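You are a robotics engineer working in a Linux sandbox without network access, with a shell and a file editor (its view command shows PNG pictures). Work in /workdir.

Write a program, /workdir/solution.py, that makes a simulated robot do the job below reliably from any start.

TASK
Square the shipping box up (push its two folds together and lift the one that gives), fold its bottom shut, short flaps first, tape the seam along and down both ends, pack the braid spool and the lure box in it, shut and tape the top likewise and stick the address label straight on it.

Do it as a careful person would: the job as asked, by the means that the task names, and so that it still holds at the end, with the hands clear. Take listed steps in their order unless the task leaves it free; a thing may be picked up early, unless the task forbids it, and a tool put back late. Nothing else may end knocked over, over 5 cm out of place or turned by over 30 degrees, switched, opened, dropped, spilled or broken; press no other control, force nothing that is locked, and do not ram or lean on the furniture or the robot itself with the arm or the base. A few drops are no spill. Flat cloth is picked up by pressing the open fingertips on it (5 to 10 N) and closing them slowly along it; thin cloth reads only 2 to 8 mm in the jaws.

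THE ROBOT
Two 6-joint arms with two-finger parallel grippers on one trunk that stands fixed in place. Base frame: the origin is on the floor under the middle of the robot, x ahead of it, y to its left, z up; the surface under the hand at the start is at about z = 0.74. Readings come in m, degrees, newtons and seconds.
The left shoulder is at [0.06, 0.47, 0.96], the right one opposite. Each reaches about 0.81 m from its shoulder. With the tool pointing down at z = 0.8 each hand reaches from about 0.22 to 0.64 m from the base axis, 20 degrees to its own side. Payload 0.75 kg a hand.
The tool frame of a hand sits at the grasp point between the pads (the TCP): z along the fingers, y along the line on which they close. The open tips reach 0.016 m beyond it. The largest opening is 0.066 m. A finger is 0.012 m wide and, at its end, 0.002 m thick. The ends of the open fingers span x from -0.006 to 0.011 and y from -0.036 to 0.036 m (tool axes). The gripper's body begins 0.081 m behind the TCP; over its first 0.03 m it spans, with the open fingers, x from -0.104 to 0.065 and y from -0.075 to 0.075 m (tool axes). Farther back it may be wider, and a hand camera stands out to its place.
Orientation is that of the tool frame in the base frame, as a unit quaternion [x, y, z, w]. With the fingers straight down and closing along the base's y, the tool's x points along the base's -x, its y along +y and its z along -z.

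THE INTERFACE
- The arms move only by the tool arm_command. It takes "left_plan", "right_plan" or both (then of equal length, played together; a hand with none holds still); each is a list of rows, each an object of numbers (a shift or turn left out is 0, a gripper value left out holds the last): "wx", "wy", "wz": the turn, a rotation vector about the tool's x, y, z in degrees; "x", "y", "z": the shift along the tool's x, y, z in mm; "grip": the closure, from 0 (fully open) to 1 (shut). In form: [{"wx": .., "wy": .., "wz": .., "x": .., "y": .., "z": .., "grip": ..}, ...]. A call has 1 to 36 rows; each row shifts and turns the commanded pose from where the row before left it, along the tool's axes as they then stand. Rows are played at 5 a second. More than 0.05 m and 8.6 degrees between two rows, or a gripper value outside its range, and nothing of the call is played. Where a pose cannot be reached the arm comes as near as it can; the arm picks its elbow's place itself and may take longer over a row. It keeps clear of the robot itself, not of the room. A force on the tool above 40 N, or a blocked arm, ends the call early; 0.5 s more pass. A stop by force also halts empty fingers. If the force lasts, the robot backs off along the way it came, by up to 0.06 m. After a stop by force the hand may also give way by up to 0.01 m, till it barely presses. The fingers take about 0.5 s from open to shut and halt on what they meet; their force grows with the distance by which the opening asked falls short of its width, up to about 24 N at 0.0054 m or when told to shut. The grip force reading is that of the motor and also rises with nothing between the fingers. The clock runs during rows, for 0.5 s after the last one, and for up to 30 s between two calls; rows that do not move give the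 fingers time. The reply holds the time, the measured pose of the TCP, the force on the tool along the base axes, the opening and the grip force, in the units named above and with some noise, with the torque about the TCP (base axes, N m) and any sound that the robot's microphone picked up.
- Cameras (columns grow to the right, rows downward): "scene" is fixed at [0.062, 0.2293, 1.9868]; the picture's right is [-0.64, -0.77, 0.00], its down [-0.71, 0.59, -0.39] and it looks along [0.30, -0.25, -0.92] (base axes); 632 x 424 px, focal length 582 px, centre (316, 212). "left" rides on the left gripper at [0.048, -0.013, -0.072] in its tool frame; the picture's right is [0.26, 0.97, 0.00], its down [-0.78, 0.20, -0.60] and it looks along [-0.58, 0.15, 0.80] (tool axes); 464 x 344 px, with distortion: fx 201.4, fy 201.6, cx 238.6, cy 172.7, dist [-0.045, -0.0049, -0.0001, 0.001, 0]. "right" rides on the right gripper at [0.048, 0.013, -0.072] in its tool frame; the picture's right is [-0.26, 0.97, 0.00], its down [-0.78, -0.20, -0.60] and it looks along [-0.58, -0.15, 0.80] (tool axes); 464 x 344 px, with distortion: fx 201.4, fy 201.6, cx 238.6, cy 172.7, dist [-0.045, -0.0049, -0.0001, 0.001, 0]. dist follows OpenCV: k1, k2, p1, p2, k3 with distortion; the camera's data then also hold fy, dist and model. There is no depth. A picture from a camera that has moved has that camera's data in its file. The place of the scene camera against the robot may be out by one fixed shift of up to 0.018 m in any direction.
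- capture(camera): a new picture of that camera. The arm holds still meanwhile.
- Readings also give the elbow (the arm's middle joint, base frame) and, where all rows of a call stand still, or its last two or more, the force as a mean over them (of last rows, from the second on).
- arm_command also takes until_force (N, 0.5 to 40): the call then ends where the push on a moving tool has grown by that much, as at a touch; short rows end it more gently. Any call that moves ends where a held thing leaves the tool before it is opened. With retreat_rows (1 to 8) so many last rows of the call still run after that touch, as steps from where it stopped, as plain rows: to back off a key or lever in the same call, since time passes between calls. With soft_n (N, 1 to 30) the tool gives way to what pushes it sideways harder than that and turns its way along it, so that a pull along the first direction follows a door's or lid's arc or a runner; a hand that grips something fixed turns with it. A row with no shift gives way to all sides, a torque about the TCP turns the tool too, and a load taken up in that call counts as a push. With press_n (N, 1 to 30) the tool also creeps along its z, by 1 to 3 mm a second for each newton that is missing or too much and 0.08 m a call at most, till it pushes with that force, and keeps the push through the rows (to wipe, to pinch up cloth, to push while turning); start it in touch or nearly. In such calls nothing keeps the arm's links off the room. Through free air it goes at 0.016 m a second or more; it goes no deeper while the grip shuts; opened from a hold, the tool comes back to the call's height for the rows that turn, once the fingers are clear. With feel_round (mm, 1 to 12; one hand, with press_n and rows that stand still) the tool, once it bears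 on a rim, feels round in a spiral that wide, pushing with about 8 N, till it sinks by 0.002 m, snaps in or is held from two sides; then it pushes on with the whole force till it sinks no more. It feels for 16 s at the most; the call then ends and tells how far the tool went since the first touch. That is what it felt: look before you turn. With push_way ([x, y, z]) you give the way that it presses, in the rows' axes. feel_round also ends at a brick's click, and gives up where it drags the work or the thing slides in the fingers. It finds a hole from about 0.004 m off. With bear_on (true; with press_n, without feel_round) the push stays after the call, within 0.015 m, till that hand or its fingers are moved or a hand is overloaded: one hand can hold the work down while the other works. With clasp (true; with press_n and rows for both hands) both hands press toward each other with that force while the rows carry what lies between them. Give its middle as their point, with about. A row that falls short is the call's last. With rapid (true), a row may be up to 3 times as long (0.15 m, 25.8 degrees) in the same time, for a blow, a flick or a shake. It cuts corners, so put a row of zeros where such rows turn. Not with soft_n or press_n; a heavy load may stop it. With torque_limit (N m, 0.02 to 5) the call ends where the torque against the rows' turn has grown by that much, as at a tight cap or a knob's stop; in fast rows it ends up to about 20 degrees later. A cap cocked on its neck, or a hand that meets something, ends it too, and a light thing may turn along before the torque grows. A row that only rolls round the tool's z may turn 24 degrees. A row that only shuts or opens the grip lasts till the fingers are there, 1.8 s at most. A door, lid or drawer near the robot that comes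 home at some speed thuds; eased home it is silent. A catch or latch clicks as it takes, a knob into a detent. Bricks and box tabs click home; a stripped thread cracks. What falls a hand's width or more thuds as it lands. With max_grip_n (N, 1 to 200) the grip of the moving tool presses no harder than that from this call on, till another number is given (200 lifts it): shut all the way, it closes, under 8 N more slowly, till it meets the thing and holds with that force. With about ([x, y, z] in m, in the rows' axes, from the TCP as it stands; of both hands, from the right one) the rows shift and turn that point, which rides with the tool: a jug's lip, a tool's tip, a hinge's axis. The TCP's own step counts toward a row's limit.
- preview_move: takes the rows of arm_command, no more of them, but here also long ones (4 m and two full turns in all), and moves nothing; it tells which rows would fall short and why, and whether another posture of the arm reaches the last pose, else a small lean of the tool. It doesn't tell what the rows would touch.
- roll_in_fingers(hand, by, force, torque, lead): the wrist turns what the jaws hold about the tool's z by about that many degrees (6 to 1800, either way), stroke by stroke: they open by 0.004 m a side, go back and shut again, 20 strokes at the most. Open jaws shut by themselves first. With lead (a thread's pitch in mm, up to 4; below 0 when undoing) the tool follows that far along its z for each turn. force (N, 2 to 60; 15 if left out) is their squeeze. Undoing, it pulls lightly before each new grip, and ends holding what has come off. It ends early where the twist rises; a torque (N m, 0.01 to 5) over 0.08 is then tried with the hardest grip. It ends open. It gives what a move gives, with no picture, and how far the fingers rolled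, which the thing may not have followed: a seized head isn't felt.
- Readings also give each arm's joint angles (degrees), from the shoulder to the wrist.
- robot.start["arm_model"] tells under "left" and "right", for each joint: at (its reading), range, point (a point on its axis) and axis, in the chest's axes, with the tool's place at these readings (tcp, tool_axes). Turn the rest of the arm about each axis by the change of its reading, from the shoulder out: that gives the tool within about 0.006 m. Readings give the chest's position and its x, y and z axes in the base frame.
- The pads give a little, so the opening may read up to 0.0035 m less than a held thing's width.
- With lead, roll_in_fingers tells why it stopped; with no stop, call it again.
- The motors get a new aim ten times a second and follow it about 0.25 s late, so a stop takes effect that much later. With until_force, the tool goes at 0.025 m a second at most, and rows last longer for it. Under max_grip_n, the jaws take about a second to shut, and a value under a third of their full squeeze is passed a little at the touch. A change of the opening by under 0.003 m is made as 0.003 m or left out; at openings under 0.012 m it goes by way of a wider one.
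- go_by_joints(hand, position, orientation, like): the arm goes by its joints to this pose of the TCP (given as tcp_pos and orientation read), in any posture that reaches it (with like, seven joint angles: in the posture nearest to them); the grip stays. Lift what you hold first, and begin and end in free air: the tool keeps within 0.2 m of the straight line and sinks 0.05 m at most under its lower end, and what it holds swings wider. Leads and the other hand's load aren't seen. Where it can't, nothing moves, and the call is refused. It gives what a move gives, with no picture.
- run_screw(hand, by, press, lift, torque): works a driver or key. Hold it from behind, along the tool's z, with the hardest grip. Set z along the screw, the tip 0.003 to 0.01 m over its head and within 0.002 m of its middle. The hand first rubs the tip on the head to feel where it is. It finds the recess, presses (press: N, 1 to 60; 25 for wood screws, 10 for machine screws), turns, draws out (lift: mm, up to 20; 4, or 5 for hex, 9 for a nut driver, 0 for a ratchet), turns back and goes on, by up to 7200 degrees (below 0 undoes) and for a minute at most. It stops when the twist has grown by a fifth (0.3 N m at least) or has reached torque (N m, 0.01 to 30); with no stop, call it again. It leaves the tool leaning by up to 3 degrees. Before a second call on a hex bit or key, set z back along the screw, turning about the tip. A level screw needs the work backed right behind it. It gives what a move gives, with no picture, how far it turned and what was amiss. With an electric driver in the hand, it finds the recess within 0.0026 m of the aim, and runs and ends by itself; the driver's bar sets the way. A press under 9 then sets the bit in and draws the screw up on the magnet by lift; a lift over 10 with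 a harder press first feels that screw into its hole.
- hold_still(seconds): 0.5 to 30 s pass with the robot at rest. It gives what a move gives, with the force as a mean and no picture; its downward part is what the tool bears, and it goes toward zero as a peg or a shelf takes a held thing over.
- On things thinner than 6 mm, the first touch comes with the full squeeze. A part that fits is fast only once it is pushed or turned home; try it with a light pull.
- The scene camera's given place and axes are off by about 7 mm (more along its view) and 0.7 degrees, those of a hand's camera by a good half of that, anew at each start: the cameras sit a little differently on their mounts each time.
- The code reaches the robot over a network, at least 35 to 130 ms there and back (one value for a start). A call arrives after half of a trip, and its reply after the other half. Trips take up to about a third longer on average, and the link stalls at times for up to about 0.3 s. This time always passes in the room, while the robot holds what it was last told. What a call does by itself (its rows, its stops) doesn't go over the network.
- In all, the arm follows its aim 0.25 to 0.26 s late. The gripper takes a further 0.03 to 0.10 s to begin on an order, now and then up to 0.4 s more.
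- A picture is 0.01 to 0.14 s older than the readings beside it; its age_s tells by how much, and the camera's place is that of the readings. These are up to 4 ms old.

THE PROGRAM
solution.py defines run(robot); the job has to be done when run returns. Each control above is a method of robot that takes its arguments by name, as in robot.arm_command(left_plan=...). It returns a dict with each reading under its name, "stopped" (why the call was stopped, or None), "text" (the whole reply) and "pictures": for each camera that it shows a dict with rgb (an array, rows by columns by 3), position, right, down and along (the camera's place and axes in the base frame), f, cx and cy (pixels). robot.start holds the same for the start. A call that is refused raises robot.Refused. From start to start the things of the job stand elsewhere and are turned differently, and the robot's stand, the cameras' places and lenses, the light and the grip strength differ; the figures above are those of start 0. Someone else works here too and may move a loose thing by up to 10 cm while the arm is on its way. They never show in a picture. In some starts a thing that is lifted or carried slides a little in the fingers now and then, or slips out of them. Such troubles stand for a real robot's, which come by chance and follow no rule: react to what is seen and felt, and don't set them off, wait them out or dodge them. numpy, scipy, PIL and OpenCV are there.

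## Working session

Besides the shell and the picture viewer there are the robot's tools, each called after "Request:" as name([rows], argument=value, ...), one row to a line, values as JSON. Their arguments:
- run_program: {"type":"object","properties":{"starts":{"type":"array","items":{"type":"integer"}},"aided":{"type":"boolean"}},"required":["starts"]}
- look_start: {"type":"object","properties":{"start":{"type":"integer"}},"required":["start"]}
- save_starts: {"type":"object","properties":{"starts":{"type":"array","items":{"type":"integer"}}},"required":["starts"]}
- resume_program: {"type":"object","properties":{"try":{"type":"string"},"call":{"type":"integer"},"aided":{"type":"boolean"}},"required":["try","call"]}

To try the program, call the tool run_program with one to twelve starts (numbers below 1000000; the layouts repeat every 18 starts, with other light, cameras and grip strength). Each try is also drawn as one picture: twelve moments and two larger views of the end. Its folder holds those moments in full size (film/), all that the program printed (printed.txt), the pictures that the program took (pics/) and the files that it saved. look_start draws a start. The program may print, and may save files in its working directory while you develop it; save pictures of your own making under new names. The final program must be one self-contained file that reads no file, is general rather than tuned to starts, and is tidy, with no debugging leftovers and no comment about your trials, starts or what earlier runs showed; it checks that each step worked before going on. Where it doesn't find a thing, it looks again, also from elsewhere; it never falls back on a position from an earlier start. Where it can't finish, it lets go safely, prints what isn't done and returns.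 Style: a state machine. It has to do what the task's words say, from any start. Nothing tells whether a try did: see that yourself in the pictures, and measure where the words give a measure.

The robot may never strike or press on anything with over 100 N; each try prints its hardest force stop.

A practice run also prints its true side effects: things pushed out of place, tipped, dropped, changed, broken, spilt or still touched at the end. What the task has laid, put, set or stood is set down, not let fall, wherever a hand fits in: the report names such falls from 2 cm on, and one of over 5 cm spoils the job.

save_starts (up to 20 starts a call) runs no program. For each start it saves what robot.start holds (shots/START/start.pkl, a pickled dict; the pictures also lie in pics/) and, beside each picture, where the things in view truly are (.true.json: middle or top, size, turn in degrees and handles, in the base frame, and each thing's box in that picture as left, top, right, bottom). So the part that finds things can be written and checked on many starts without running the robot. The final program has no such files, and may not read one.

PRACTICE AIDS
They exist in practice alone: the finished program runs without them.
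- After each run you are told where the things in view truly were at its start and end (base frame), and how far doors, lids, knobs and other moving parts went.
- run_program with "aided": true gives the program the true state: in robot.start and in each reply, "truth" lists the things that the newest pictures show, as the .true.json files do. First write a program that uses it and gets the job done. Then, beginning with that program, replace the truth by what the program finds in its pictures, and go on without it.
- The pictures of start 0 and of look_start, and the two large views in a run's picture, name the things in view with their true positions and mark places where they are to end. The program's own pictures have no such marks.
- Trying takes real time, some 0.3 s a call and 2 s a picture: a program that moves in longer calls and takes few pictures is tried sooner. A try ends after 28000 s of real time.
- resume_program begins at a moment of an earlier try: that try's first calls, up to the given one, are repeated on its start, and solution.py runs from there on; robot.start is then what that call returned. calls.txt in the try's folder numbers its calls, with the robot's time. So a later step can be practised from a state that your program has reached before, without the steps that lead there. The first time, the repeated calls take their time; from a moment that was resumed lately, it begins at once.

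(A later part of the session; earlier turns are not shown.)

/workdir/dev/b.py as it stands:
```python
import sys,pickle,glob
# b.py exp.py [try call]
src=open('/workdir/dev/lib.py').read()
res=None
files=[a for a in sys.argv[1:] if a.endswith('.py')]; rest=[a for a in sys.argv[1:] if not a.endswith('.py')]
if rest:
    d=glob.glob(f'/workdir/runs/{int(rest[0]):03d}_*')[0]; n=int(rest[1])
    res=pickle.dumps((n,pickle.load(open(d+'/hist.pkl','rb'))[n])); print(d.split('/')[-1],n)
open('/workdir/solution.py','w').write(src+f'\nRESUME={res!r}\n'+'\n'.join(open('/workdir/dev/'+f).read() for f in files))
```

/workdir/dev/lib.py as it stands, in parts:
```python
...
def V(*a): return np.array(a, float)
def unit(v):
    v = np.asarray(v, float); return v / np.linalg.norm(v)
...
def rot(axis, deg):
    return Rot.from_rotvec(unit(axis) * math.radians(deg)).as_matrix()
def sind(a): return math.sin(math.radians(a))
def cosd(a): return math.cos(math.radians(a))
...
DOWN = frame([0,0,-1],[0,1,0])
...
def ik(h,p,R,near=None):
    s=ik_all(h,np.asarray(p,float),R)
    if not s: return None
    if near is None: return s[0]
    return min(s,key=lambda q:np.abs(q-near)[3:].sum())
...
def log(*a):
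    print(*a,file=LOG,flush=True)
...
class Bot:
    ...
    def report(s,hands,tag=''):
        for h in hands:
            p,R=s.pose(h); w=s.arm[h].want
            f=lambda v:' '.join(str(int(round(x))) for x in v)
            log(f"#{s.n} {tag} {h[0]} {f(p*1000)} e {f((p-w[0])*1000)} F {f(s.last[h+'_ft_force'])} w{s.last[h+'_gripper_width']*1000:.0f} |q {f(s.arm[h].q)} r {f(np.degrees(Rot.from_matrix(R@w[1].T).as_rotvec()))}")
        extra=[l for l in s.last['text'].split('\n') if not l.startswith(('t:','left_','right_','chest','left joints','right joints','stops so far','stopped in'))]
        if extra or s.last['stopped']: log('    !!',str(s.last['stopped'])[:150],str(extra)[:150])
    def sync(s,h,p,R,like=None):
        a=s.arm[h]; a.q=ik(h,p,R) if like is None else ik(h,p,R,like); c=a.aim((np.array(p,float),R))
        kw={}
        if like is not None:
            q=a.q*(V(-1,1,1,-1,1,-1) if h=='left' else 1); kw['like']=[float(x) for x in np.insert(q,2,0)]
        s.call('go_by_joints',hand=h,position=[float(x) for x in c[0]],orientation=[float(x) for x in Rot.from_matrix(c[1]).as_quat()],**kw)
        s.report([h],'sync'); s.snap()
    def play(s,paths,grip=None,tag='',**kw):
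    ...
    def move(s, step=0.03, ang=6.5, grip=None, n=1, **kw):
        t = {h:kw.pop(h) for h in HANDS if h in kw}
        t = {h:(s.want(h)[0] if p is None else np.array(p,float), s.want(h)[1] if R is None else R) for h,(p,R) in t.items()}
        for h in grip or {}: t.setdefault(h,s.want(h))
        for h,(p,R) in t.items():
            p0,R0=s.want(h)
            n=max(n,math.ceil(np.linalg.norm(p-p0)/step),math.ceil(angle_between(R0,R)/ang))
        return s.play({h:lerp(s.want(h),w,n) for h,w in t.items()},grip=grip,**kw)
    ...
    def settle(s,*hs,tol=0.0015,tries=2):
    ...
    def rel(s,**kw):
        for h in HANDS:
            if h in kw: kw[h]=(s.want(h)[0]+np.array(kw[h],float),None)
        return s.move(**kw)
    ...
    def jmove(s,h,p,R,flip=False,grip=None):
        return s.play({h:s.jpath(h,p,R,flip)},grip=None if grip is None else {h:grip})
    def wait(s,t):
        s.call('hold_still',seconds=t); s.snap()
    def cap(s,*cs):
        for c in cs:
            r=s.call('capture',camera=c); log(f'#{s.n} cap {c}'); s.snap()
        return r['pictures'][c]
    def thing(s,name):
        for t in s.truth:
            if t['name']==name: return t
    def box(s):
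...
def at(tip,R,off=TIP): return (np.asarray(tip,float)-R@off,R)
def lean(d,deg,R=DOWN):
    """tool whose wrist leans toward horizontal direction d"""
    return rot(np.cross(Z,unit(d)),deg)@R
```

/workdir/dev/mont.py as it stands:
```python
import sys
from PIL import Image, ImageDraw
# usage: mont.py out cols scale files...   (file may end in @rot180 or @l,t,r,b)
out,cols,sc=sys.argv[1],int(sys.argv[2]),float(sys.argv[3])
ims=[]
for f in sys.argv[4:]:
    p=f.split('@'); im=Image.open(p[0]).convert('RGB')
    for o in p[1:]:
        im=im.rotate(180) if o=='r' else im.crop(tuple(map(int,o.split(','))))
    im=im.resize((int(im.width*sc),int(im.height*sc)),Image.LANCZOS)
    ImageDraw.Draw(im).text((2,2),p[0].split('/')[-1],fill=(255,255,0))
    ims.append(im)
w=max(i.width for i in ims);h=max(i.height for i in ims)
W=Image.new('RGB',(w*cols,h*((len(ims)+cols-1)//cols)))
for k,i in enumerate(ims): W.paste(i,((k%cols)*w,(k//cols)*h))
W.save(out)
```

Request:
run_program(starts=[0])

```text
start 0: the program ran to its end; ended at 4 s after 37 calls; force stops 0; side effects: none; picture: runs/013_start0/film.png
truly, at the start (base frame, m): shipping box middle [0.4, -0.09, 0.742], turned -90.0 degrees; braid spool middle [0.358, 0.067, 0.76], turned -87.0 degrees; shipping box inside top [0.355, -0.09, 0.828], turned -90.0 degrees; lure box middle [0.29, 0.14, 0.757], turned -87.0 degrees; address label middle [0.52, 0.14, 0.815], turned -90.0 degrees; shipping box front bottom flap middle [0.306, -0.09, 0.742], turned to 0.0 degrees (shut 90.0, open 0.0); shipping box left bottom flap middle [0.31, -0.055, 0.749], turned to 0.0 degrees (shut 90.0, open 0.0); shipping box back bottom flap middle [0.306, -0.26, 0.752], turned to 0.0 degrees (shut 90.0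, open 0.0); shipping box left wall middle [0.4, -0.055, 0.749], turned to 2.0 degrees (shut 90.0, open 0.0); shipping box back wall middle [0.4, -0.26, 0.752], turned to 178.0 degrees (shut 90.0, open 0.0); shipping box front top flap middle [0.494, -0.09, 0.742], turned to 0.0 degrees (shut 90.0, open 0.0); shipping box left top flap middle [0.49, -0.055, 0.749], turned to 0.0 degrees (shut 90.0, open 0.0); shipping box back top flap middle [0.494, -0.26, 0.752], turned to 0.0 degrees (shut 90.0, open 0.0); label feeder middle [0.546, 0.14, 0.777], turned -90.0 degrees; red tape gun middle [0.414, -0.491, 0.769], turned 10.0 degrees; leaflet middle [0.734, -0.175, 0.873], turned -90.0 degrees
truly, at the end (base frame, m): shipping box middle [0.4, -0.09, 0.742], turned -90.0 degrees; braid spool middle [0.358, 0.067, 0.76], turned -87.0 degrees; shipping box inside top [0.355, -0.09, 0.828], turned -90.0 degrees; lure box middle [0.29, 0.14, 0.757], turned -87.0 degrees; address label middle [0.52, 0.14, 0.815], turned -90.0 degrees; shipping box back bottom flap middle [0.306, -0.26, 0.752], turned to 0.0 degrees (shut 90.0, open 0.0); shipping box back wall middle [0.4, -0.26, 0.752], turned to 178.0 degrees (shut 90.0, open 0.0); shipping box front bottom flap middle [0.306, -0.09, 0.742], turned to 0.0 degrees (shut 90.0, open 0.0); shipping box left bottom flap middle [0.31, -0.055, 0.749], turned to 0.0 degrees (shut 90.0, open 0.0); shipping box left wall middle [0.4, -0.055, 0.749], turned to 2.0 degrees (shut 90.0, open 0.0); shipping box back top flap middle [0.494, -0.26, 0.752], turned to 0.0 degrees (shut 90.0, open 0.0); shipping box front top flap middle [0.494, -0.09, 0.742], turned to 0.0 degrees (shut 90.0, open 0.0); shipping box left top flap middle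 [0.49, -0.055, 0.749], turned to 0.0 degrees (shut 90.0, open 0.0); black crank grip middle [0.43, 0.485, 0.766], turned -90.0 degrees; red tape gun middle [0.414, -0.491, 0.769], turned 10.0 degrees; flanged drag sleeve middle [0.43, 0.57, 0.759], turned -90.0 degrees
truly, parts that move: shipping box front bottom flap turns from 90 (shut) to 0 (open) degrees: 0 at the start, 0 to 0 on the way, 0 at the end; shipping box left bottom flap turns from 90 (shut) to 0 (open) degrees: 0 at the start, 0 to 0 on the way, 0 at the end; shipping box back bottom flap turns from 90 (shut) to 0 (open) degrees: 0 at the start, 0 to 0 on the way, 0 at the end; shipping box left wall turns from 90 (shut) to 0 (open) degrees: 2 at the start, 2 to 2 on the way, 2 at the end; shipping box back wall turns from 90 (shut) to 0 (open) degrees: 178 at the start, 178 to 178 on the way, 178 at the end; shipping box front top flap turns from 90 (shut) to 0 (open) degrees: 0 at the start, 0 to 0 on the way, 0 at the end; shipping box left top flap turns from 90 (shut) to 0 (open) degrees: 0 at the start, 0 to 0 on the way, 0 at the end; shipping box back top flap turns from 90 (shut) to 0 (open) degrees: 0 at the start, 0 to 0 on the way, 0 at the end
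```

```bash
cd /workdir/dev; ./L | cut -c1-400
```

```text
/workdir/runs/013_start0
#1 sync l 334 398 1100 e 4 -2 -1 F 5 -3 3 w66
#2 sync r 332 -197 998 e 2 3 -2 F 5 6 1 w66
right hand would fall short: row 28, 29, 30, 31, 32, 33, 34, 35 (row 28: the arm would meet the robot's body; short by 0.007 m and 0.0 degrees; no clear posture reaches the last pose from here; it does with the tool turned by [0.0, 15.0, 0.0] degrees about the base axes)
yaw0 z 0.76 y -0.25 first bad x 0.23 body
yaw0 z 0.8 y -0.25 first bad x None every row is in reach
yaw0 z 0.85 y -0.25 first bad x None every row is in reach
yaw0 z 0.9 y -0.25 first bad x None every row is in reach
yaw90 z 0.76 y -0.25 first bad x 0.25 body
yaw90 z 0.8 y -0.25 first bad x 0.23 body
yaw90 z 0.85 y -0.25 first bad x 0.21 body
yaw90 z 0.9 y -0.25 first bad x None every row is in reach
yaw180 z 0.76 y -0.25 first bad x 0.2 body
yaw180 z 0.8 y -0.25 first bad x 0.195 body
yaw180 z 0.85 y -0.25 first bad x None every row is in reach
yaw180 z 0.9 y -0.25 first bad x None every row is in reach
yaw-90 z 0.76 y -0.25 first bad x 0.25 body
yaw-90 z 0.8 y -0.25 first bad x 0.23 body
yaw-90 z 0.85 y -0.25 first bad x 0.21 body
yaw-90 z 0.9 y -0.25 first bad x None every row is in reach
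lean-20 z 0.76 y -0.25 first bad x None every row is in reach
lean-20 z 0.85 y -0.25 first bad x None every row is in reach
lean-20 z 0.92 y -0.25 first bad x None every row is in reach
lean20 z 0.76 y -0.25 first bad x 0.26 body
lean20 z 0.85 y -0.25 first bad x None every row is in reach
lean20 z 0.92 y -0.25 first bad x None every row is in reach
lean40 z 0.76 y -0.25 first bad x 0.275 body
lean40 z 0.85 y -0.25 first bad x None every row is in reach
lean40 z 0.92 y -0.25 first bad x None every row is in reach
lean60 z 0.76 y -0.25 first bad x 0.345 body
lean60 z 0.85 y -0.25 first bad x 0.275 body
lean60 z 0.92 y -0.25 first bad x None every row is in reach
side z 0.78 y -0.1 first bad x 0.31 right hand would fall short: row 12, 13, 14, 15, 16, 17, 18, 19, 20, 21, 22, 23, 24, 25, 26, 27, 28,
side z 0.85 y -0.1 first bad x 0.26 right hand would fall short: row 22, 23, 24, 25, 26, 27, 28, 29, 30, 31, 32, 33, 34, 35 (row 22: joi
side z 0.92 y -0.1 first bad x None every row is in reach
y z 0.76 y 0 first bad x 0.23 body
y z 0.76 y -0.1 first bad x 0.23 body
y z 0.76 y -0.4 first bad x 0.23 body
y z 0.76 y -0.5 first bad x 0.23 body
```

```bash
cd /workdir/dev; cat > f3.py <<'E'
CAMP={'left':V(0.048,-0.013,-0.072),'right':V(0.048,0.013,-0.072)}
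CAMA={'left':V(-0.58,0.15,0.80),'right':V(-0.58,-0.15,0.80)}
def look_pose(h,target,R,dist,up=14):
    a=unit(rot(V(-CAMA[h][1],CAMA[h][0],0),up)@CAMA[h])
    return np.asarray(target)-R@(a*dist+CAMP[h]),R
def exp(b):
    b.sync('left',V(0.33,0.3,1.05),DOWN); b.sync('right',V(0.33,-0.3,1.0),DOWN)
    out=[]
    for tgt,R,d in (((0.43,-0.49,0.77),lean(X,35,DOWN),0.27),((0.53,-0.46,0.77),lean(X,10,DOWN),0.17),((0.52,-0.46,0.77),lean(Y,10,rot(Z,-90)@DOWN),0.17),((0.36,-0.51,0.77),lean(Y,-10,rot(Z,-90)@DOWN),0.2)):
        p,R=look_pose('right',tgt,R,d); log(p)
        b.jmove('right',p+V(0,0,0.08),R); b.move(right=(p,R)); out.append(b.cap('right')); b.rel(right=(0,0,0.08))
E
python3 - <<'E'
import sys; sys.path.insert(0,'/workdir/dev')
from lib import *
exec(open('/workdir/dev/f3.py').read())
for tgt,R,d in (((0.43,-0.49,0.77),lean(X,35,DOWN),0.27),((0.53,-0.46,0.77),lean(X,10,DOWN),0.17),((0.52,-0.46,0.77),lean(Y,10,rot(Z,-90)@DOWN),0.17),((0.36,-0.51,0.77),lean(Y,-10,rot(Z,-90)@DOWN),0.2)):
    p,R=look_pose('right',tgt,R,d); print(p.round(3),ik('right',p,R))
E
ls ../runs/002_start0/pics/*right.png; python3 mont.py /tmp/a.png 3 1 ../runs/002_start0/pics/0{02,04,07,09,13,17}_right.png
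```

```text
[ 0.36  -0.451  0.939] [ 2.6813777  16.60376095 98.48672376  1.56073404 99.87643747  2.46475114]
[ 0.458 -0.44   0.819] [ 3.96816574 28.09652027 98.99513899  0.77353988 62.88696785  3.55551288]
[ 0.54  -0.375  0.791] [ 15.06780346  41.13054097  80.8040616  -11.03733466  61.14430905 110.66715696]
[ 0.386 -0.419  0.841] [  2.88691464   9.69348511 124.08836665  13.82093217  46.55033586  83.32866585]
../runs/002_start0/pics/000_right.png
../runs/002_start0/pics/002_right.png
../runs/002_start0/pics/004_right.png
../runs/002_start0/pics/007_right.png
../runs/002_start0/pics/009_right.png
../runs/002_start0/pics/013_right.png
../runs/002_start0/pics/017_right.png
../runs/002_start0/pics/022_right.png
../runs/002_start0/pics/024_right.png
../runs/002_start0/pics/027_right.png
```

View /tmp/a.png

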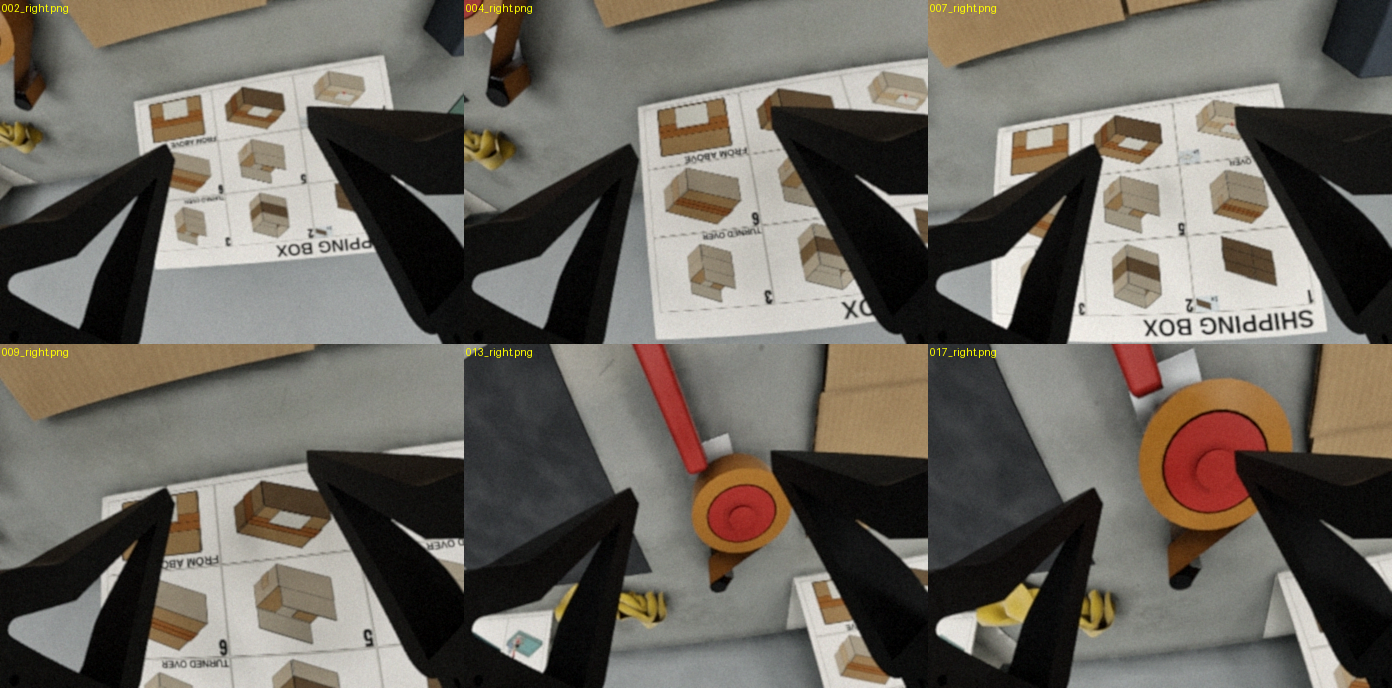

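```bash
cd /workdir/dev; python3 - <<'E'
s=open('f3.py').read()
a=s.index('    for tgt')
s=s[:a]+'''    for tgt,R,d in (((0.50,-0.47,0.77),lean(X,32,DOWN),0.2),((0.55,-0.46,0.77),lean(X,32,DOWN),0.15),((0.54,-0.47,0.77),lean(Y,10,rot(Z,-90)@DOWN),0.19),((0.54,-0.47,0.77),lean(-Y,10,rot(Z,90)@DOWN),0.19),((0.36,-0.51,0.77),lean(-Y,10,rot(Z,90)@DOWN),0.21)):
        p,R=look_pose('right',tgt,R,d); log(p)
        b.jmove('right',p+V(0,0,0.08),R); b.move(right=(p,R)); out.append(b.cap('right')); b.rel(right=(0,0,0.08))
'''
open('f3.py','w').write(s)
import sys; sys.path.insert(0,'/workdir/dev')
from lib import *
exec(s)
for tgt,R,d in (((0.50,-0.47,0.77),lean(X,32,DOWN),0.2),((0.55,-0.46,0.77),lean(X,32,DOWN),0.15),((0.54,-0.47,0.77),lean(Y,10,rot(Z,-90)@DOWN),0.19),((0.54,-0.47,0.77),lean(-Y,10,rot(Z,90)@DOWN),0.19),((0.36,-0.51,0.77),lean(-Y,10,rot(Z,90)@DOWN),0.21)):
    p,R=look_pose('right',tgt,R,d); print(p.round(3),ik('right',p,R))
E
python3 mont.py /tmp/a.png 3 1 ../runs/002_start0/pics/0{22,24,27}_right.png ../runs/002_start0/pics/0{14,18,25}_left.png
```

```text
[ 0.442 -0.444  0.87 ] [ 3.02845751 34.64339574 81.68383027  1.61209159 95.63458322  2.72727153]
[ 0.507 -0.444  0.824] [  2.70309668  51.81839393  58.73196144   1.46095746 101.41737087   2.58209694]
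[ 0.564 -0.368  0.801] [ 15.12581307  44.62651992  71.84308994 -10.5306738   66.52244091 109.58369585]
[ 0.516 -0.572  0.801] [ -16.62607055   36.61237788   87.29918507   11.1394115    59.45578638 -112.58257251]
[ 0.332 -0.628  0.811] [ -35.3592997    15.24036884  123.69327791   11.08667183   47.43084448 -133.3252123 ]
```

View /tmp/a.png

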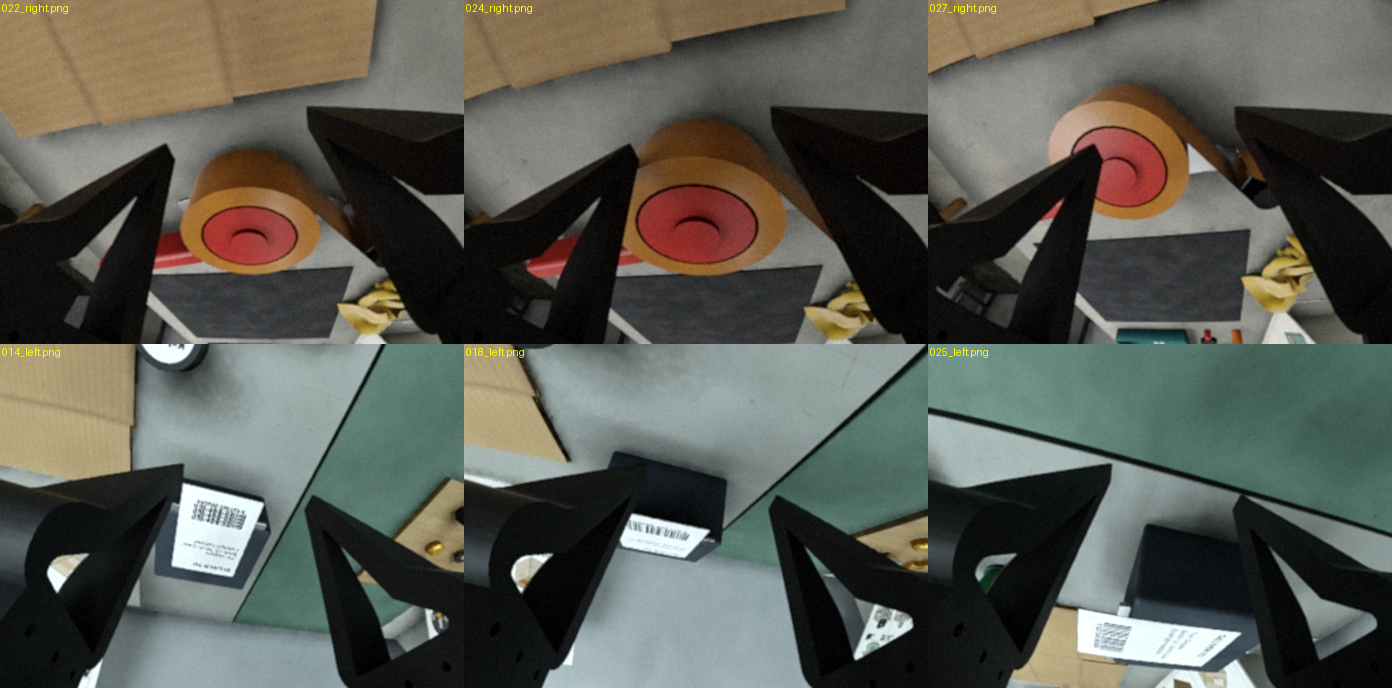

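```bash
cd /workdir/dev; cat > util.py <<'E'
CAMP={'left':V(0.048,-0.013,-0.072),'right':V(0.048,0.013,-0.072)}
CAMA={'left':V(-0.58,0.15,0.80),'right':V(-0.58,-0.15,0.80)}
def look_pose(h,target,R,dist,up=14):
    a=unit(rot(V(-CAMA[h][1],CAMA[h][0],0),up)@CAMA[h])
    return np.asarray(target)-R@(a*dist+CAMP[h]),R
def gun(b):
    t=b.thing('red tape gun'); log('    gun',t and (t['centre'],t['yaw'],t.get('tilt'),t.get('handles')))
E
cat > f3.py <<'E'
def exp(b):
    t=b.thing('red tape gun'); G=rot(Z,t['yaw']); hp=V(*t['handles'][0])
    b.sync('left',V(0.33,0.3,1.05),DOWN); b.sync('right',V(0.33,-0.3,1.0),DOWN)
    R=lean(-X,15,DOWN)
    b.move(right=look_pose('right',(0.735,-0.115,0.92),lean(-X,75,DOWN),0.15,10)); b.cap('right')
    g=hp+G@V(0.025,0,0); g[2]=0.762; R=G@DOWN
    b.move(right=(V(0.36,-0.4,0.95),R)); b.move(right=(g+V(0,0,0.09),R)); b.settle('right'); b.cap('right')
    b.move(right=(g,R),step=0.015); b.settle('right')
    b.move(grip={'right':1},n=3); gun(b); b.cap('right')
    b.rel(right=(0,0,0.2),step=0.02); gun(b); b.wait(2); b.report(['right']); b.cap('right'); gun(b)
    R=rot(Z,60)@DOWN
    b.move(right=(V(0.36,-0.22,0.95),R)); b.cap('right'); gun(b)
    nose=V(0.36,-0.22,0.95)+rot(Z,60)@V(0.17,0,0)
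    R=rot(Z,-90)@lean(X,0,DOWN)
    p,R=look_pose('left',nose,rot(Z,-90)@lean(X,25,DOWN),0.2); log(p)
    b.move(left=(p+V(0,0,0.03),R)); b.cap('left'); gun(b)
    b.cap('scene')
E
python3 b.py util.py f3.py
```

```text
(no output)
```

Request:
run_program(starts=[0], aided=true)

```text
start 0: the program ran to its end; ended at 29 s after 21 calls; force stops 0; side effects: order gun is still touched; picture: runs/014_start0/film.png
truly, at the start (base frame, m): shipping box middle [0.4, -0.09, 0.742], turned -90.0 degrees; braid spool middle [0.358, 0.067, 0.76], turned -87.0 degrees; shipping box inside top [0.355, -0.09, 0.828], turned -90.0 degrees; lure box middle [0.29, 0.14, 0.757], turned -87.0 degrees; address label middle [0.52, 0.14, 0.815], turned -90.0 degrees; shipping box front bottom flap middle [0.306, -0.09, 0.742], turned to 0.0 degrees (shut 90.0, open 0.0); shipping box left bottom flap middle [0.31, -0.055, 0.749], turned to 0.0 degrees (shut 90.0, open 0.0); shipping box back bottom flap middle [0.306, -0.26, 0.752], turned to 0.0 degrees (shut 90.0, open 0.0); shipping box left wall middle [0.4, -0.055, 0.749], turned to 2.0 degrees (shut 90.0, open 0.0); shipping box back wall middle [0.4, -0.26, 0.752], turned to 178.0 degrees (shut 90.0, open 0.0); shipping box front top flap middle [0.494, -0.09, 0.742], turned to 0.0 degrees (shut 90.0, open 0.0); shipping box left top flap middle [0.49, -0.055, 0.749], turned to 0.0 degrees (shut 90.0, open 0.0); shipping box back top flap middle [0.494, -0.26, 0.752], turned to 0.0 degrees (shut 90.0, open 0.0); label feeder middle [0.546, 0.14, 0.777], turned -90.0 degrees; red tape gun middle [0.414, -0.491, 0.769], turned 10.0 degrees; leaflet middle [0.734, -0.175, 0.873], turned -90.0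 degrees
truly, at the end (base frame, m): braid spool middle [0.358, 0.067, 0.76], turned -87.0 degrees; shipping box inside top [0.355, -0.09, 0.829], turned -90.0 degrees; lure box middle [0.29, 0.14, 0.757], turned -87.0 degrees; address label middle [0.52, 0.14, 0.815], turned -90.0 degrees; red tape gun middle [0.372, -0.184, 0.892], turned 61.0 degrees; shipping box back wall middle [0.4, -0.259, 0.752], turned to 178.0 degrees (shut 90.0, open 0.0); shipping box back bottom flap middle [0.306, -0.26, 0.752], turned to 0.0 degrees (shut 90.0, open 0.0); shipping box back top flap middle [0.494, -0.259, 0.752], turned to -0.0 degrees (shut 90.0, open 0.0); shipping box front bottom flap middle [0.306, -0.09, 0.742], turned to -0.0 degrees (shut 90.0, open 0.0); shipping box left wall middle [0.399, -0.054, 0.749], turned to 2.0 degrees (shut 90.0, open 0.0); shipping box left bottom flap middle [0.309, -0.055, 0.749], turned to 0.0 degrees (shut 90.0, open 0.0); shipping box front top flap middle [0.493, -0.089, 0.742], turned to 0.0 degrees (shut 90.0, open 0.0); shipping box left top flap middle [0.489, -0.054, 0.749], turned to 0.0 degrees (shut 90.0, open 0.0); label feeder middle [0.546, 0.14, 0.777], turned -90.0 degrees; leaflet middle [0.742, -0.171, 0.873], turned -91.0 degrees
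truly, parts that move: shipping box front bottom flap turns from 90 (shut) to 0 (open) degrees: 0 at the start, 0 to 0 on the way, -0 at the end; shipping box left bottom flap turns from 90 (shut) to 0 (open) degrees: 0 at the start, 0 to 0 on the way, 0 at the end; shipping box back bottom flap turns from 90 (shut) to 0 (open) degrees: 0 at the start, 0 to 0 on the way, 0 at the end; shipping box left wall turns from 90 (shut) to 0 (open) degrees: 2 at the start, 2 to 2 on the way, 2 at the end; shipping box back wall turns from 90 (shut) to 0 (open) degrees: 178 at the start, 178 to 178 on the way, 178 at the end; shipping box front top flap turns from 90 (shut) to 0 (open) degrees: 0 at the start, 0 to 0 on the way, 0 at the end; shipping box left top flap turns from 90 (shut) to 0 (open) degrees: 0 at the start, 0 to 0 on the way, 0 at the end; shipping box back top flap turns from 90 (shut) to 0 (open) degrees: 0 at the start, 0 to 0 on the way, -0 at the end
```

```bash
cd /workdir/dev; ./L | cut -c1-200; ./P 3 1
```

```text
/workdir/runs/014_start0
#1 sync l 332 297 1049 e 2 -3 -1 F 5 -5 2 w66
#2 sync r 332 -297 999 e 2 3 -1 F 5 4 1 w66
#3  r 688 -96 877 e -3 5 5 F -9 -7 5 w66
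#5  r 359 -400 949 e -1 0 -1 F 4 2 -1 w66
#6  r 350 -519 854 e 0 0 2 F 1 0 2 w66
#7 settle r 350 -521 851 e 0 -2 -1 F 2 0 3 w66
#8 settle r 350 -518 852 e 0 2 0 F 5 -3 -2 w66
#10  r 350 -518 760 e 1 2 -2 F 1 -1 3 w66
#11 settle r 349 -519 761 e -1 0 -1 F 4 0 -4 w66
#12  r 349 -520 762 e -1 -1 0 F 3 0 0 w23
    gun ([0.413, -0.49, 0.769], 10.0, 0, [[0.324, -0.524, 0.769]])
#14  r 345 -522 958 e -4 -3 -4 F 1 1 -8 w22
    gun ([0.382, -0.49, 0.896], 19.0, 61, [[0.344, -0.521, 0.977]])
#15  r 345 -522 958 e -5 -2 -4 F 1 0 -9 w22
    gun ([0.381, -0.489, 0.896], 19.0, 61, [[0.344, -0.521, 0.978]])
#17  r 364 -226 953 e 4 -6 3 F -4 -6 1 w22
    gun ([0.372, -0.184, 0.892], 61.0, 58, [[0.364, -0.235, 0.972]])
[ 0.41917808 -0.00319238  1.04239438]
   IK? left [0.384 0.118 1.063] [-48.  34.  41.   6. 119.   1.] None
   IK? left [0.389 0.098 1.065] [-48.  34.  41.   6. 119.   1.] None
   IK? left [0.395 0.078 1.066] [-48.  34.  41.   6. 119.   1.] None
   IK? left [0.401 0.057 1.068] [-48.  34.  41.   6. 119.   1.] None
   IK? left [0.407 0.037 1.069] [-48.  34.  41.   6. 119.   1.] None
   IK? left [0.413 0.017 1.071] [-48.  34.  41.   6. 119.   1.] None
   IK? left [ 0.419 -0.003  1.072] [-48.  34.  41.   6. 119.   1.] None
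#19  l 383 124 1054 e -36 127 -18 F -5 5 -2 w66
    !! None ['left hand out of reach, approached as far as the arm can: row 9 (row 9: joint 5 at its end (1 is at the shoulder); short by 0.003 m and 1.0 degrees)
    gun ([0.372, -0.184, 0.892], 61.0, 58, [[0.364, -0.235, 0.972]])
```

View /tmp/a.png

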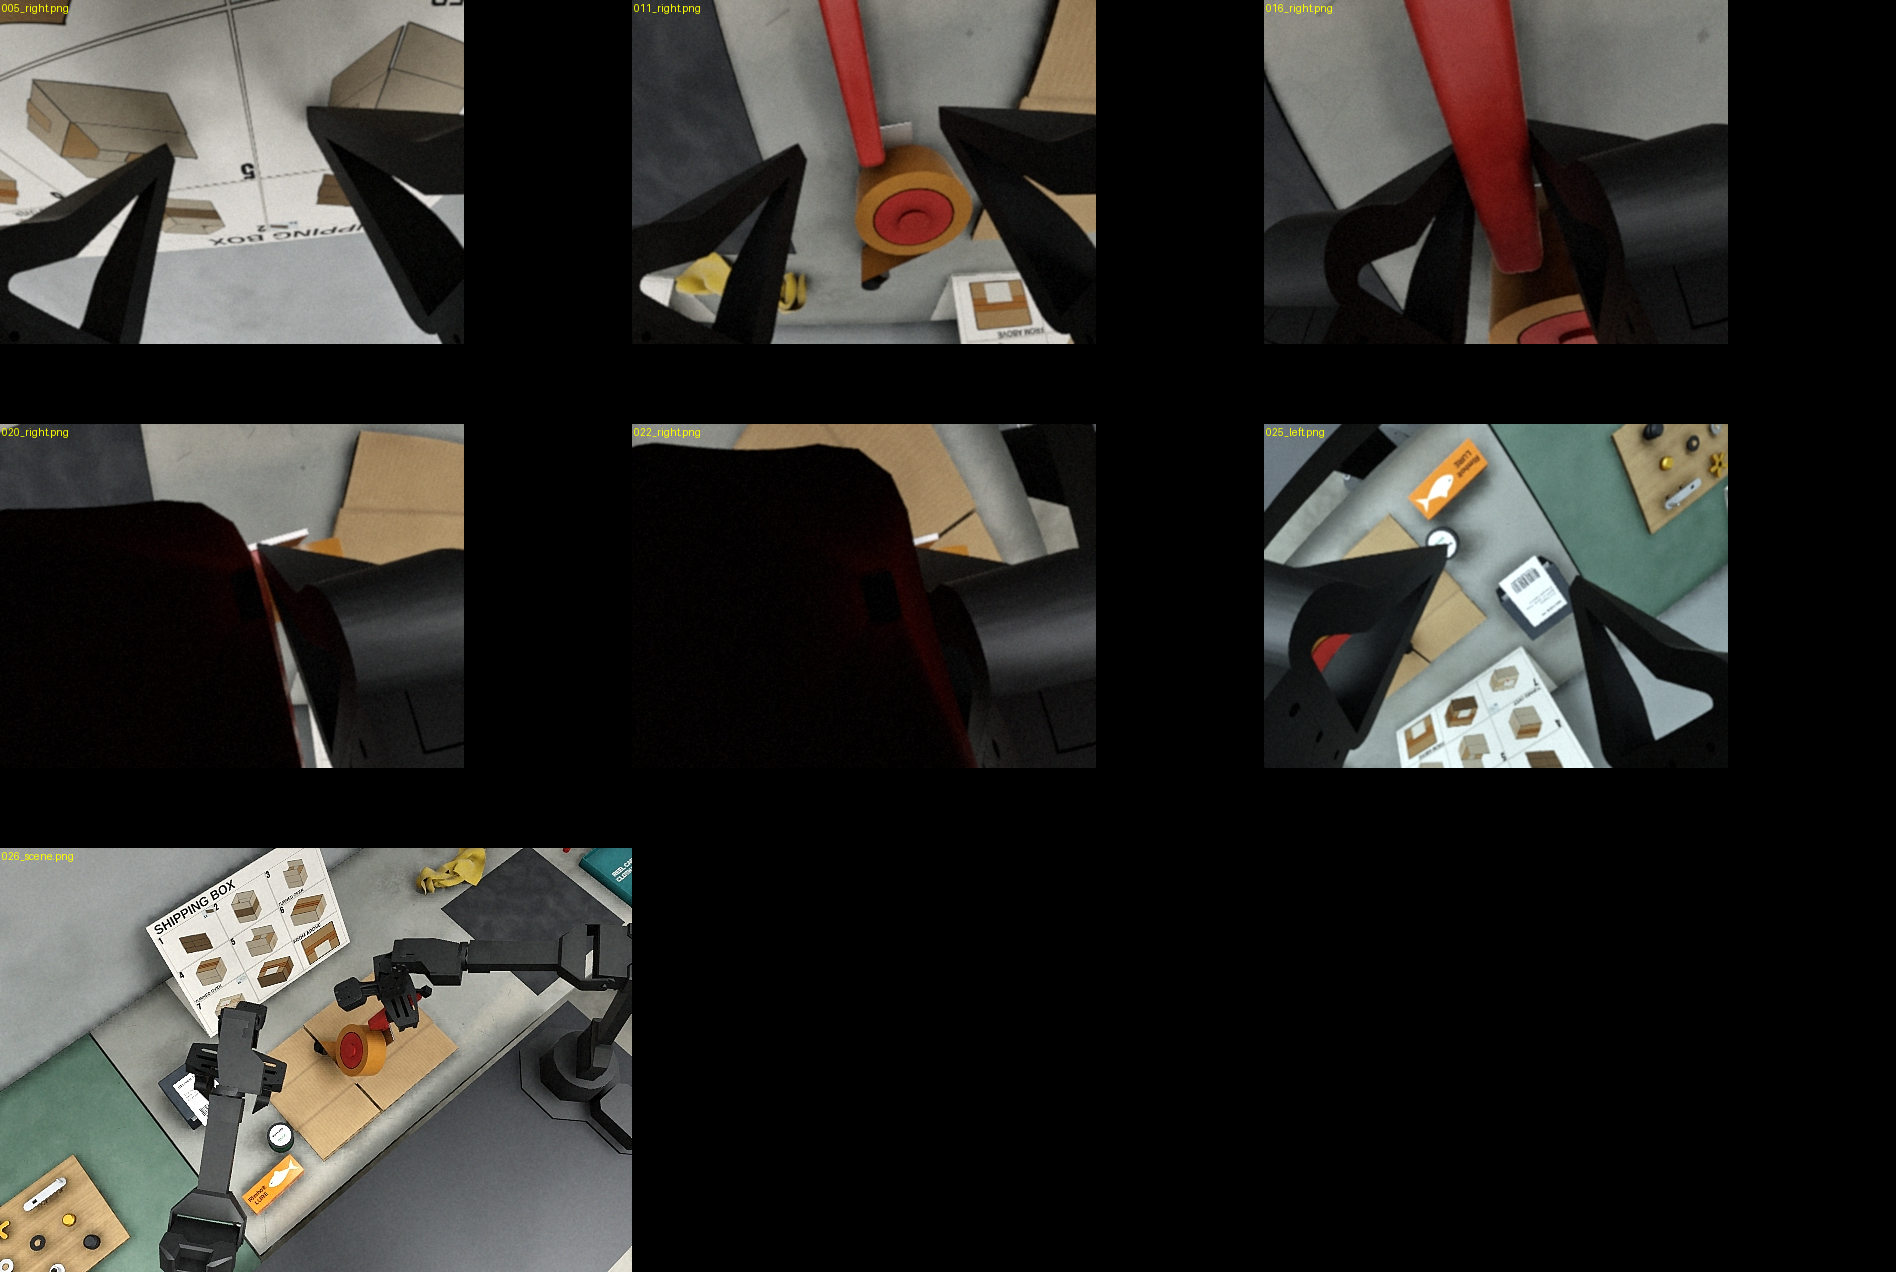

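```bash
cd /workdir/dev; cat > f1.py <<'E'
def exp(b):
    t=b.thing('shipping box'); c=V(*t['centre']); c[2]=0.74
    B=rot(Z,t['yaw']+90); b.mem['c']=c; b.mem['B']=B
    P=lambda x,y,z:c+B@V(x,y,z)
    b.sync('left',V(0.33,0.13,1.0),DOWN); b.sync('right',V(0.33,-0.2,1.0),DOWN)
    RL=lean(V(-0.5,1,0),15,rot(Z,-60)@DOWN)
    RR=B@lean(-X,20,rot(Z,90)@DOWN); off=V(0,0.033,0.016)
    b.move(left=at(P(-0.01,0.07,0.04),RL),right=at(P(-0.148,-0.20,0.04),RR,off),grip={'left':1,'right':0})
    b.move(left=at(P(-0.01,0.07,0.015),RL),right=at(P(-0.148,-0.20,0.004),RR,off),step=0.01); b.settle('left','right')
    b.move(left=at(P(-0.01,0.07,-0.003),RL),step=0.003)
    b.move(right=at(P(-0.128,-0.20,0.004),RR,off),step=0.003); b.box(); b.cap('right')
    r=0.075
    for a0,a1 in((0,12),(12,24),(24,40)):
        b.play({'right':[at(P(-0.051-r*cosd(a),-0.20,0.004+r*sind(a)),RR,off) for a in np.arange(a0+4,a1+1,4)]}); b.box()
    b.cap('right')
    b.rel(right=(-0.03,0,0.01),step=0.01); b.box(); b.wait(5); b.box()
E
python3 b.py f1.py
```

```text
(no output)
```

Request:
run_program(starts=[0], aided=true)

```text
start 0: the program ran to its end; ended at 23 s after 15 calls; force stops 0; side effects: order carton left is still touched; picture: runs/015_start0/film.png
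truly, at the start (base frame, m): shipping box middle [0.4, -0.09, 0.742], turned -90.0 degrees; braid spool middle [0.358, 0.067, 0.76], turned -87.0 degrees; shipping box inside top [0.355, -0.09, 0.828], turned -90.0 degrees; lure box middle [0.29, 0.14, 0.757], turned -87.0 degrees; address label middle [0.52, 0.14, 0.815], turned -90.0 degrees; shipping box front bottom flap middle [0.306, -0.09, 0.742], turned to 0.0 degrees (shut 90.0, open 0.0); shipping box left bottom flap middle [0.31, -0.055, 0.749], turned to 0.0 degrees (shut 90.0, open 0.0); shipping box back bottom flap middle [0.306, -0.26, 0.752], turned to 0.0 degrees (shut 90.0, open 0.0); shipping box left wall middle [0.4, -0.055, 0.749], turned to 2.0 degrees (shut 90.0, open 0.0); shipping box back wall middle [0.4, -0.26, 0.752], turned to 178.0 degrees (shut 90.0, open 0.0); shipping box front top flap middle [0.494, -0.09, 0.742], turned to 0.0 degrees (shut 90.0, open 0.0); shipping box left top flap middle [0.49, -0.055, 0.749], turned to 0.0 degrees (shut 90.0, open 0.0); shipping box back top flap middle [0.494, -0.26, 0.752], turned to 0.0 degrees (shut 90.0, open 0.0); label feeder middle [0.546, 0.14, 0.777], turned -90.0 degrees; red tape gun middle [0.414, -0.491, 0.769], turned 10.0 degrees; leaflet middle [0.734, -0.175, 0.873], turned -90.0 degrees
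truly, at the end (base frame, m): shipping box middle [0.403, -0.095, 0.742], turned -90.0 degrees; braid spool middle [0.358, 0.067, 0.76], turned -87.0 degrees; shipping box inside top [0.358, -0.095, 0.828], turned -90.0 degrees; lure box middle [0.29, 0.14, 0.757], turned -87.0 degrees; address label middle [0.52, 0.14, 0.815], turned -90.0 degrees; shipping box left wall middle [0.403, -0.06, 0.748], turned to 2.0 degrees (shut 90.0, open 0.0); shipping box left bottom flap middle [0.313, -0.06, 0.748], turned to 0.0 degrees (shut 90.0, open 0.0); shipping box back bottom flap middle [0.309, -0.265, 0.751], turned to 0.4 degrees (shut 90.0, open 0.0); shipping box left top flap middle [0.493, -0.06, 0.748], turned to 0.0 degrees (shut 90.0, open 0.0); shipping box front bottom flap middle [0.309, -0.095, 0.742], turned to 0.0 degrees (shut 90.0, open 0.0); shipping box front top flap middle [0.497, -0.095, 0.742], turned to 0.0 degrees (shut 90.0, open 0.0); shipping box back wall middle [0.403, -0.265, 0.752], turned to 178.0 degrees (shut 90.0, open 0.0); label feeder middle [0.546, 0.14, 0.777], turned -90.0 degrees; shipping box back top flap middle [0.497, -0.265, 0.752], turned to 0.0 degrees (shut 90.0, open 0.0); red tape gun middle [0.414, -0.491, 0.769], turned 10.0 degrees; leaflet middle [0.734, -0.175, 0.873], turned -90.0 degrees
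truly, parts that move: shipping box front bottom flap turns from 90 (shut) to 0 (open) degrees: 0 at the start, 0 to 0 on the way, 0 at the end; shipping box left bottom flap turns from 90 (shut) to 0 (open) degrees: 0 at the start, 0 to 0 on the way, 0 at the end; shipping box back bottom flap turns from 90 (shut) to 0 (open) degrees: 0 at the start, 0 to 0.5 on the way, 0.4 at the end; shipping box left wall turns from 90 (shut) to 0 (open) degrees: 2 at the start, 2 to 2 on the way, 2 at the end; shipping box back wall turns from 90 (shut) to 0 (open) degrees: 178 at the start, 178 to 178 on the way, 178 at the end; shipping box front top flap turns from 90 (shut) to 0 (open) degrees: 0 at the start, 0 to 0 on the way, 0 at the end; shipping box left top flap turns from 90 (shut) to 0 (open) degrees: 0 at the start, 0 to 0 on the way, 0 at the end; shipping box back top flap turns from 90 (shut) to 0 (open) degrees: 0 at the start, 0 to 0 on the way, 0 at the end
```

```bash
cd /workdir/dev; ./L | cut -c1-200; ./P 3 1
```

```text
/workdir/runs/015_start0
#1 sync l 330 127 997 e 0 -3 -3 F 5 -8 1 w66
#2 sync r 332 -197 998 e 2 3 -2 F 5 6 1 w66
#3  l 388 -17 798 e 0 -1 2 F -6 8 1 w0
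#3  r 276 -287 806 e -1 3 0 F 0 1 4 w66
#4  l 389 -20 777 e 1 -4 6 F 1 -1 3 w0
#4  r 276 -287 781 e -1 3 11 F 1 2 3 w66
    !! None ["right hand out of reach, approached as far as the arm can: row 4 (row 4: the arm would meet the robot's body; short by 0.009 m and 0.0 degrees)"]
#5 settle l 388 -14 768 e -1 2 -2 F -3 4 2 w0
#5 settle r 276 -287 781 e -1 3 11 F 0 1 3 w66
    !! None ["right hand out of reach, approached as far as the arm can: row 1 (row 1: the arm would meet the robot's body; short by 0.009 m and 2.0 degrees)"]
#6 settle l 389 -14 767 e 1 2 -3 F 5 -7 -2 w0
#6 settle r 276 -287 781 e -1 3 11 F 0 0 3 w66
    !! None ["right hand out of reach, approached as far as the arm can: row 1 (row 1: the arm would meet the robot's body; short by 0.008 m and 1.0 degrees)"]
#7  l 391 -18 767 e 3 -2 14 F -7 11 18 w0
#8  r 295 -284 780 e -3 6 10 F -6 -3 4 w66
    BOX[0.402, -0.094, 0.742] y-90 t0 lw=2
#10  r 300 -285 796 e -2 5 10 F -1 0 -4 w66
    BOX[0.402, -0.094, 0.742] y-90 t0 lw=2
#11  r 305 -285 810 e -1 5 9 F -2 0 -4 w66
    BOX[0.402, -0.095, 0.742] y-90 t0 lw=2
#12  r 315 -285 828 e -2 5 10 F -1 1 -4 w66
    BOX[0.402, -0.095, 0.742] y-90 t0 lw=2
#14  r 286 -287 838 e -1 3 10 F 4 4 -3 w66
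    BOX[0.402, -0.095, 0.742] y-90 t0 lw=2
    BOX[0.403, -0.095, 0.742] y-90 t0 lw=2
```

```bash
cd /workdir; python3 - <<'E'
import json,glob,numpy as np
for s in range(18):
    T={}
    for f in glob.glob(f'shots/{s}/pics/*.true.json'):
        for t in json.load(open(f))['things']: T[t['name']]=t
    b=T['shipping box']; c=np.array(b['centre'][:2]); a=np.radians(b['yaw']+90); B=np.array([[np.cos(a),-np.sin(a)],[np.sin(a),np.cos(a)]])
    o=f"{s:2d} box {c[0]:.3f} {c[1]:6.3f} {b['yaw']+90:4.0f}"
    for n in ('braid spool','lure box','label feeder','red tape gun','leaflet'):
        if n in T:
            t=T[n]; p=t['centre']; o+=f" |{n.split()[-1][:4]} {p[0]:.2f} {p[1]:5.2f} {t['yaw']+(0 if 'gun' in n else 90):4.0f}"
    print(o)
E
```

```text
 0 box 0.400 -0.090    0 |spoo 0.36  0.07    3 |box 0.29  0.14    3 |feed 0.55  0.14    0 |gun 0.41 -0.49   10 |leaf 0.73 -0.17    0
 1 box 0.384 -0.011  -17 |spoo 0.44  0.18  -47 |box 0.34  0.33  202 |feed 0.57  0.23  -25 |gun 0.45 -0.40   24
 2 box 0.400 -0.090    0 |spoo 0.42  0.15   23 |box 0.25  0.20  184 |feed 0.55  0.14    0Traceback (most recent call last):
  File "<stdin>", line 6, in <module>
KeyError: 'shipping box'
```

```bash
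cd /workdir; cat > dev/layouts.py <<'E'
import json,glob,numpy as np
for s in range(18):
    T={}
    for f in glob.glob(f'/workdir/shots/{s}/pics/*.true.json'):
        for t in json.load(open(f))['things']: T[t['name']]=t
    b=T['shipping box inside']; a=np.radians(b['yaw']+90); c=np.array(b['top'][:2])+0.045*np.array([np.cos(a),np.sin(a)])
    o=f"{s:2d} box {c[0]:.3f} {c[1]:6.3f} {b['yaw']+90:4.0f}"
    for n in ('braid spool','lure box','label feeder','red tape gun','leaflet'):
        if n in T:
            t=T[n]; p=t['centre']; o+=f" |{n.split()[-1][:4]} {p[0]:.2f} {p[1]:5.2f} {t['yaw']+(0 if 'gun' in n else 90):4.0f}"
    print(o)
E
python3 dev/layouts.py
```

```text
 0 box 0.400 -0.090    0 |spoo 0.36  0.07    3 |box 0.29  0.14    3 |feed 0.55  0.14    0 |gun 0.41 -0.49   10 |leaf 0.73 -0.17    0Traceback (most recent call last):
  File "/workdir/dev/layouts.py", line 6, in <module>
    b=T['shipping box inside']; a=np.radians(b['yaw']+90); c=np.array(b['top'][:2])+0.045*np.array([np.cos(a),np.sin(a)])
      ~^^^^^^^^^^^^^^^^^^^^^^^
KeyError: 'shipping box inside'
```

```bash
cd /workdir; python3 - <<'E'
s=open('dev/layouts.py').read()
s=s.replace("""b=T['shipping box inside']; a=np.radians(b['yaw']+90); c=np.array(b['top'][:2])+0.045*np.array([np.cos(a),np.sin(a)])""","""w=T['shipping box back wall']; a=np.arctan2(-w['axis'][1],-w['axis'][0]); c=np.array(w['centre'][:2])+0.17*np.array([-np.sin(a),np.cos(a)]); b={'yaw':np.degrees(a)-90}""")
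open('dev/layouts.py','w').write(s)
E
python3 dev/layouts.py
```

```text
 0 box 0.400 -0.090    0 |spoo 0.36  0.07    3 |box 0.29  0.14    3 |feed 0.55  0.14    0 |gun 0.41 -0.49   10 |leaf 0.73 -0.17    0
 1 box 0.383 -0.011  -16 |spoo 0.44  0.18  -47 |box 0.34  0.33  202 |feed 0.57  0.23  -25 |gun 0.45 -0.40   24
 2 box 0.400 -0.090    0 |spoo 0.42  0.15   23 |box 0.25  0.20  184 |feed 0.55  0.14    0
 3 box 0.400 -0.140    0 |spoo 0.38  0.11   -5 |box 0.28  0.07  186 |feed 0.55  0.09    0 |leaf 0.73 -0.23    0
 4 box 0.450 -0.090    0 |spoo 0.41  0.09  -83 |box 0.39  0.23   70 |feed 0.60  0.14    0
 5 box 0.385 -0.166   13 |spoo 0.40  0.04  183 |box 0.34  0.15   57 |feed 0.59  0.11   -2
 6 box 0.330 -0.102   15 |spoo 0.30  0.19  174 |box 0.41  0.12  -19 |feed 0.58  0.16   -3
 7 box 0.400 -0.090    0 |spoo 0.39  0.17   -9 |box 0.25  0.20  180 |feed 0.55  0.14    0
 8 box 0.450 -0.140    0 |spoo 0.46  0.04  190 |box 0.36  0.12   79 |feed 0.60  0.09    0
 9 box 0.341 -0.053   16 |spoo 0.40  0.21  124 |box 0.30  0.28  158 |feed 0.59  0.17   -2 |gun 0.42 -0.41    4
10 box 0.380 -0.121    9 |spoo 0.37  0.20  151 |box 0.35  0.11   86 |feed 0.54  0.15   17 |leaf 0.71 -0.17    1
11 box 0.450 -0.140    0 |spoo 0.49  0.15  179 |box 0.32  0.16   -1 |feed 0.60  0.09    0
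12 box 0.401 -0.121   13 |spoo 0.39  0.06   85 |box 0.53  0.18   -7 |feed 0.68  0.15   18 |leaf 0.79 -0.16   -9
13 box 0.459 -0.132    6 |spoo 0.43  0.10  138 |box 0.32  0.14  165 |feed 0.58  0.08    3 |gun 0.44 -0.52   15 |leaf 0.75 -0.24   -9
14 box 0.379 -0.106    2 |spoo 0.46  0.14  -19 |box 0.36  0.12    3 |feed 0.64  0.13    6
15 box 0.433 -0.046   -9 |spoo 0.49  0.20  184 |box 0.34  0.19    0 |feed 0.67  0.17   -2 |gun 0.46 -0.42   -5 |leaf 0.76 -0.16    1
16 box 0.464 -0.073   17 |spoo 0.44  0.17  217 |box 0.33  0.17  -20 |feed 0.58  0.15   -3 |gun 0.52 -0.42    3
17 box 0.447 -0.120    6 |spoo 0.43  0.09   71 |box 0.40  0.21  236 |feed 0.62  0.14    2 |gun 0.55 -0.49   20
```

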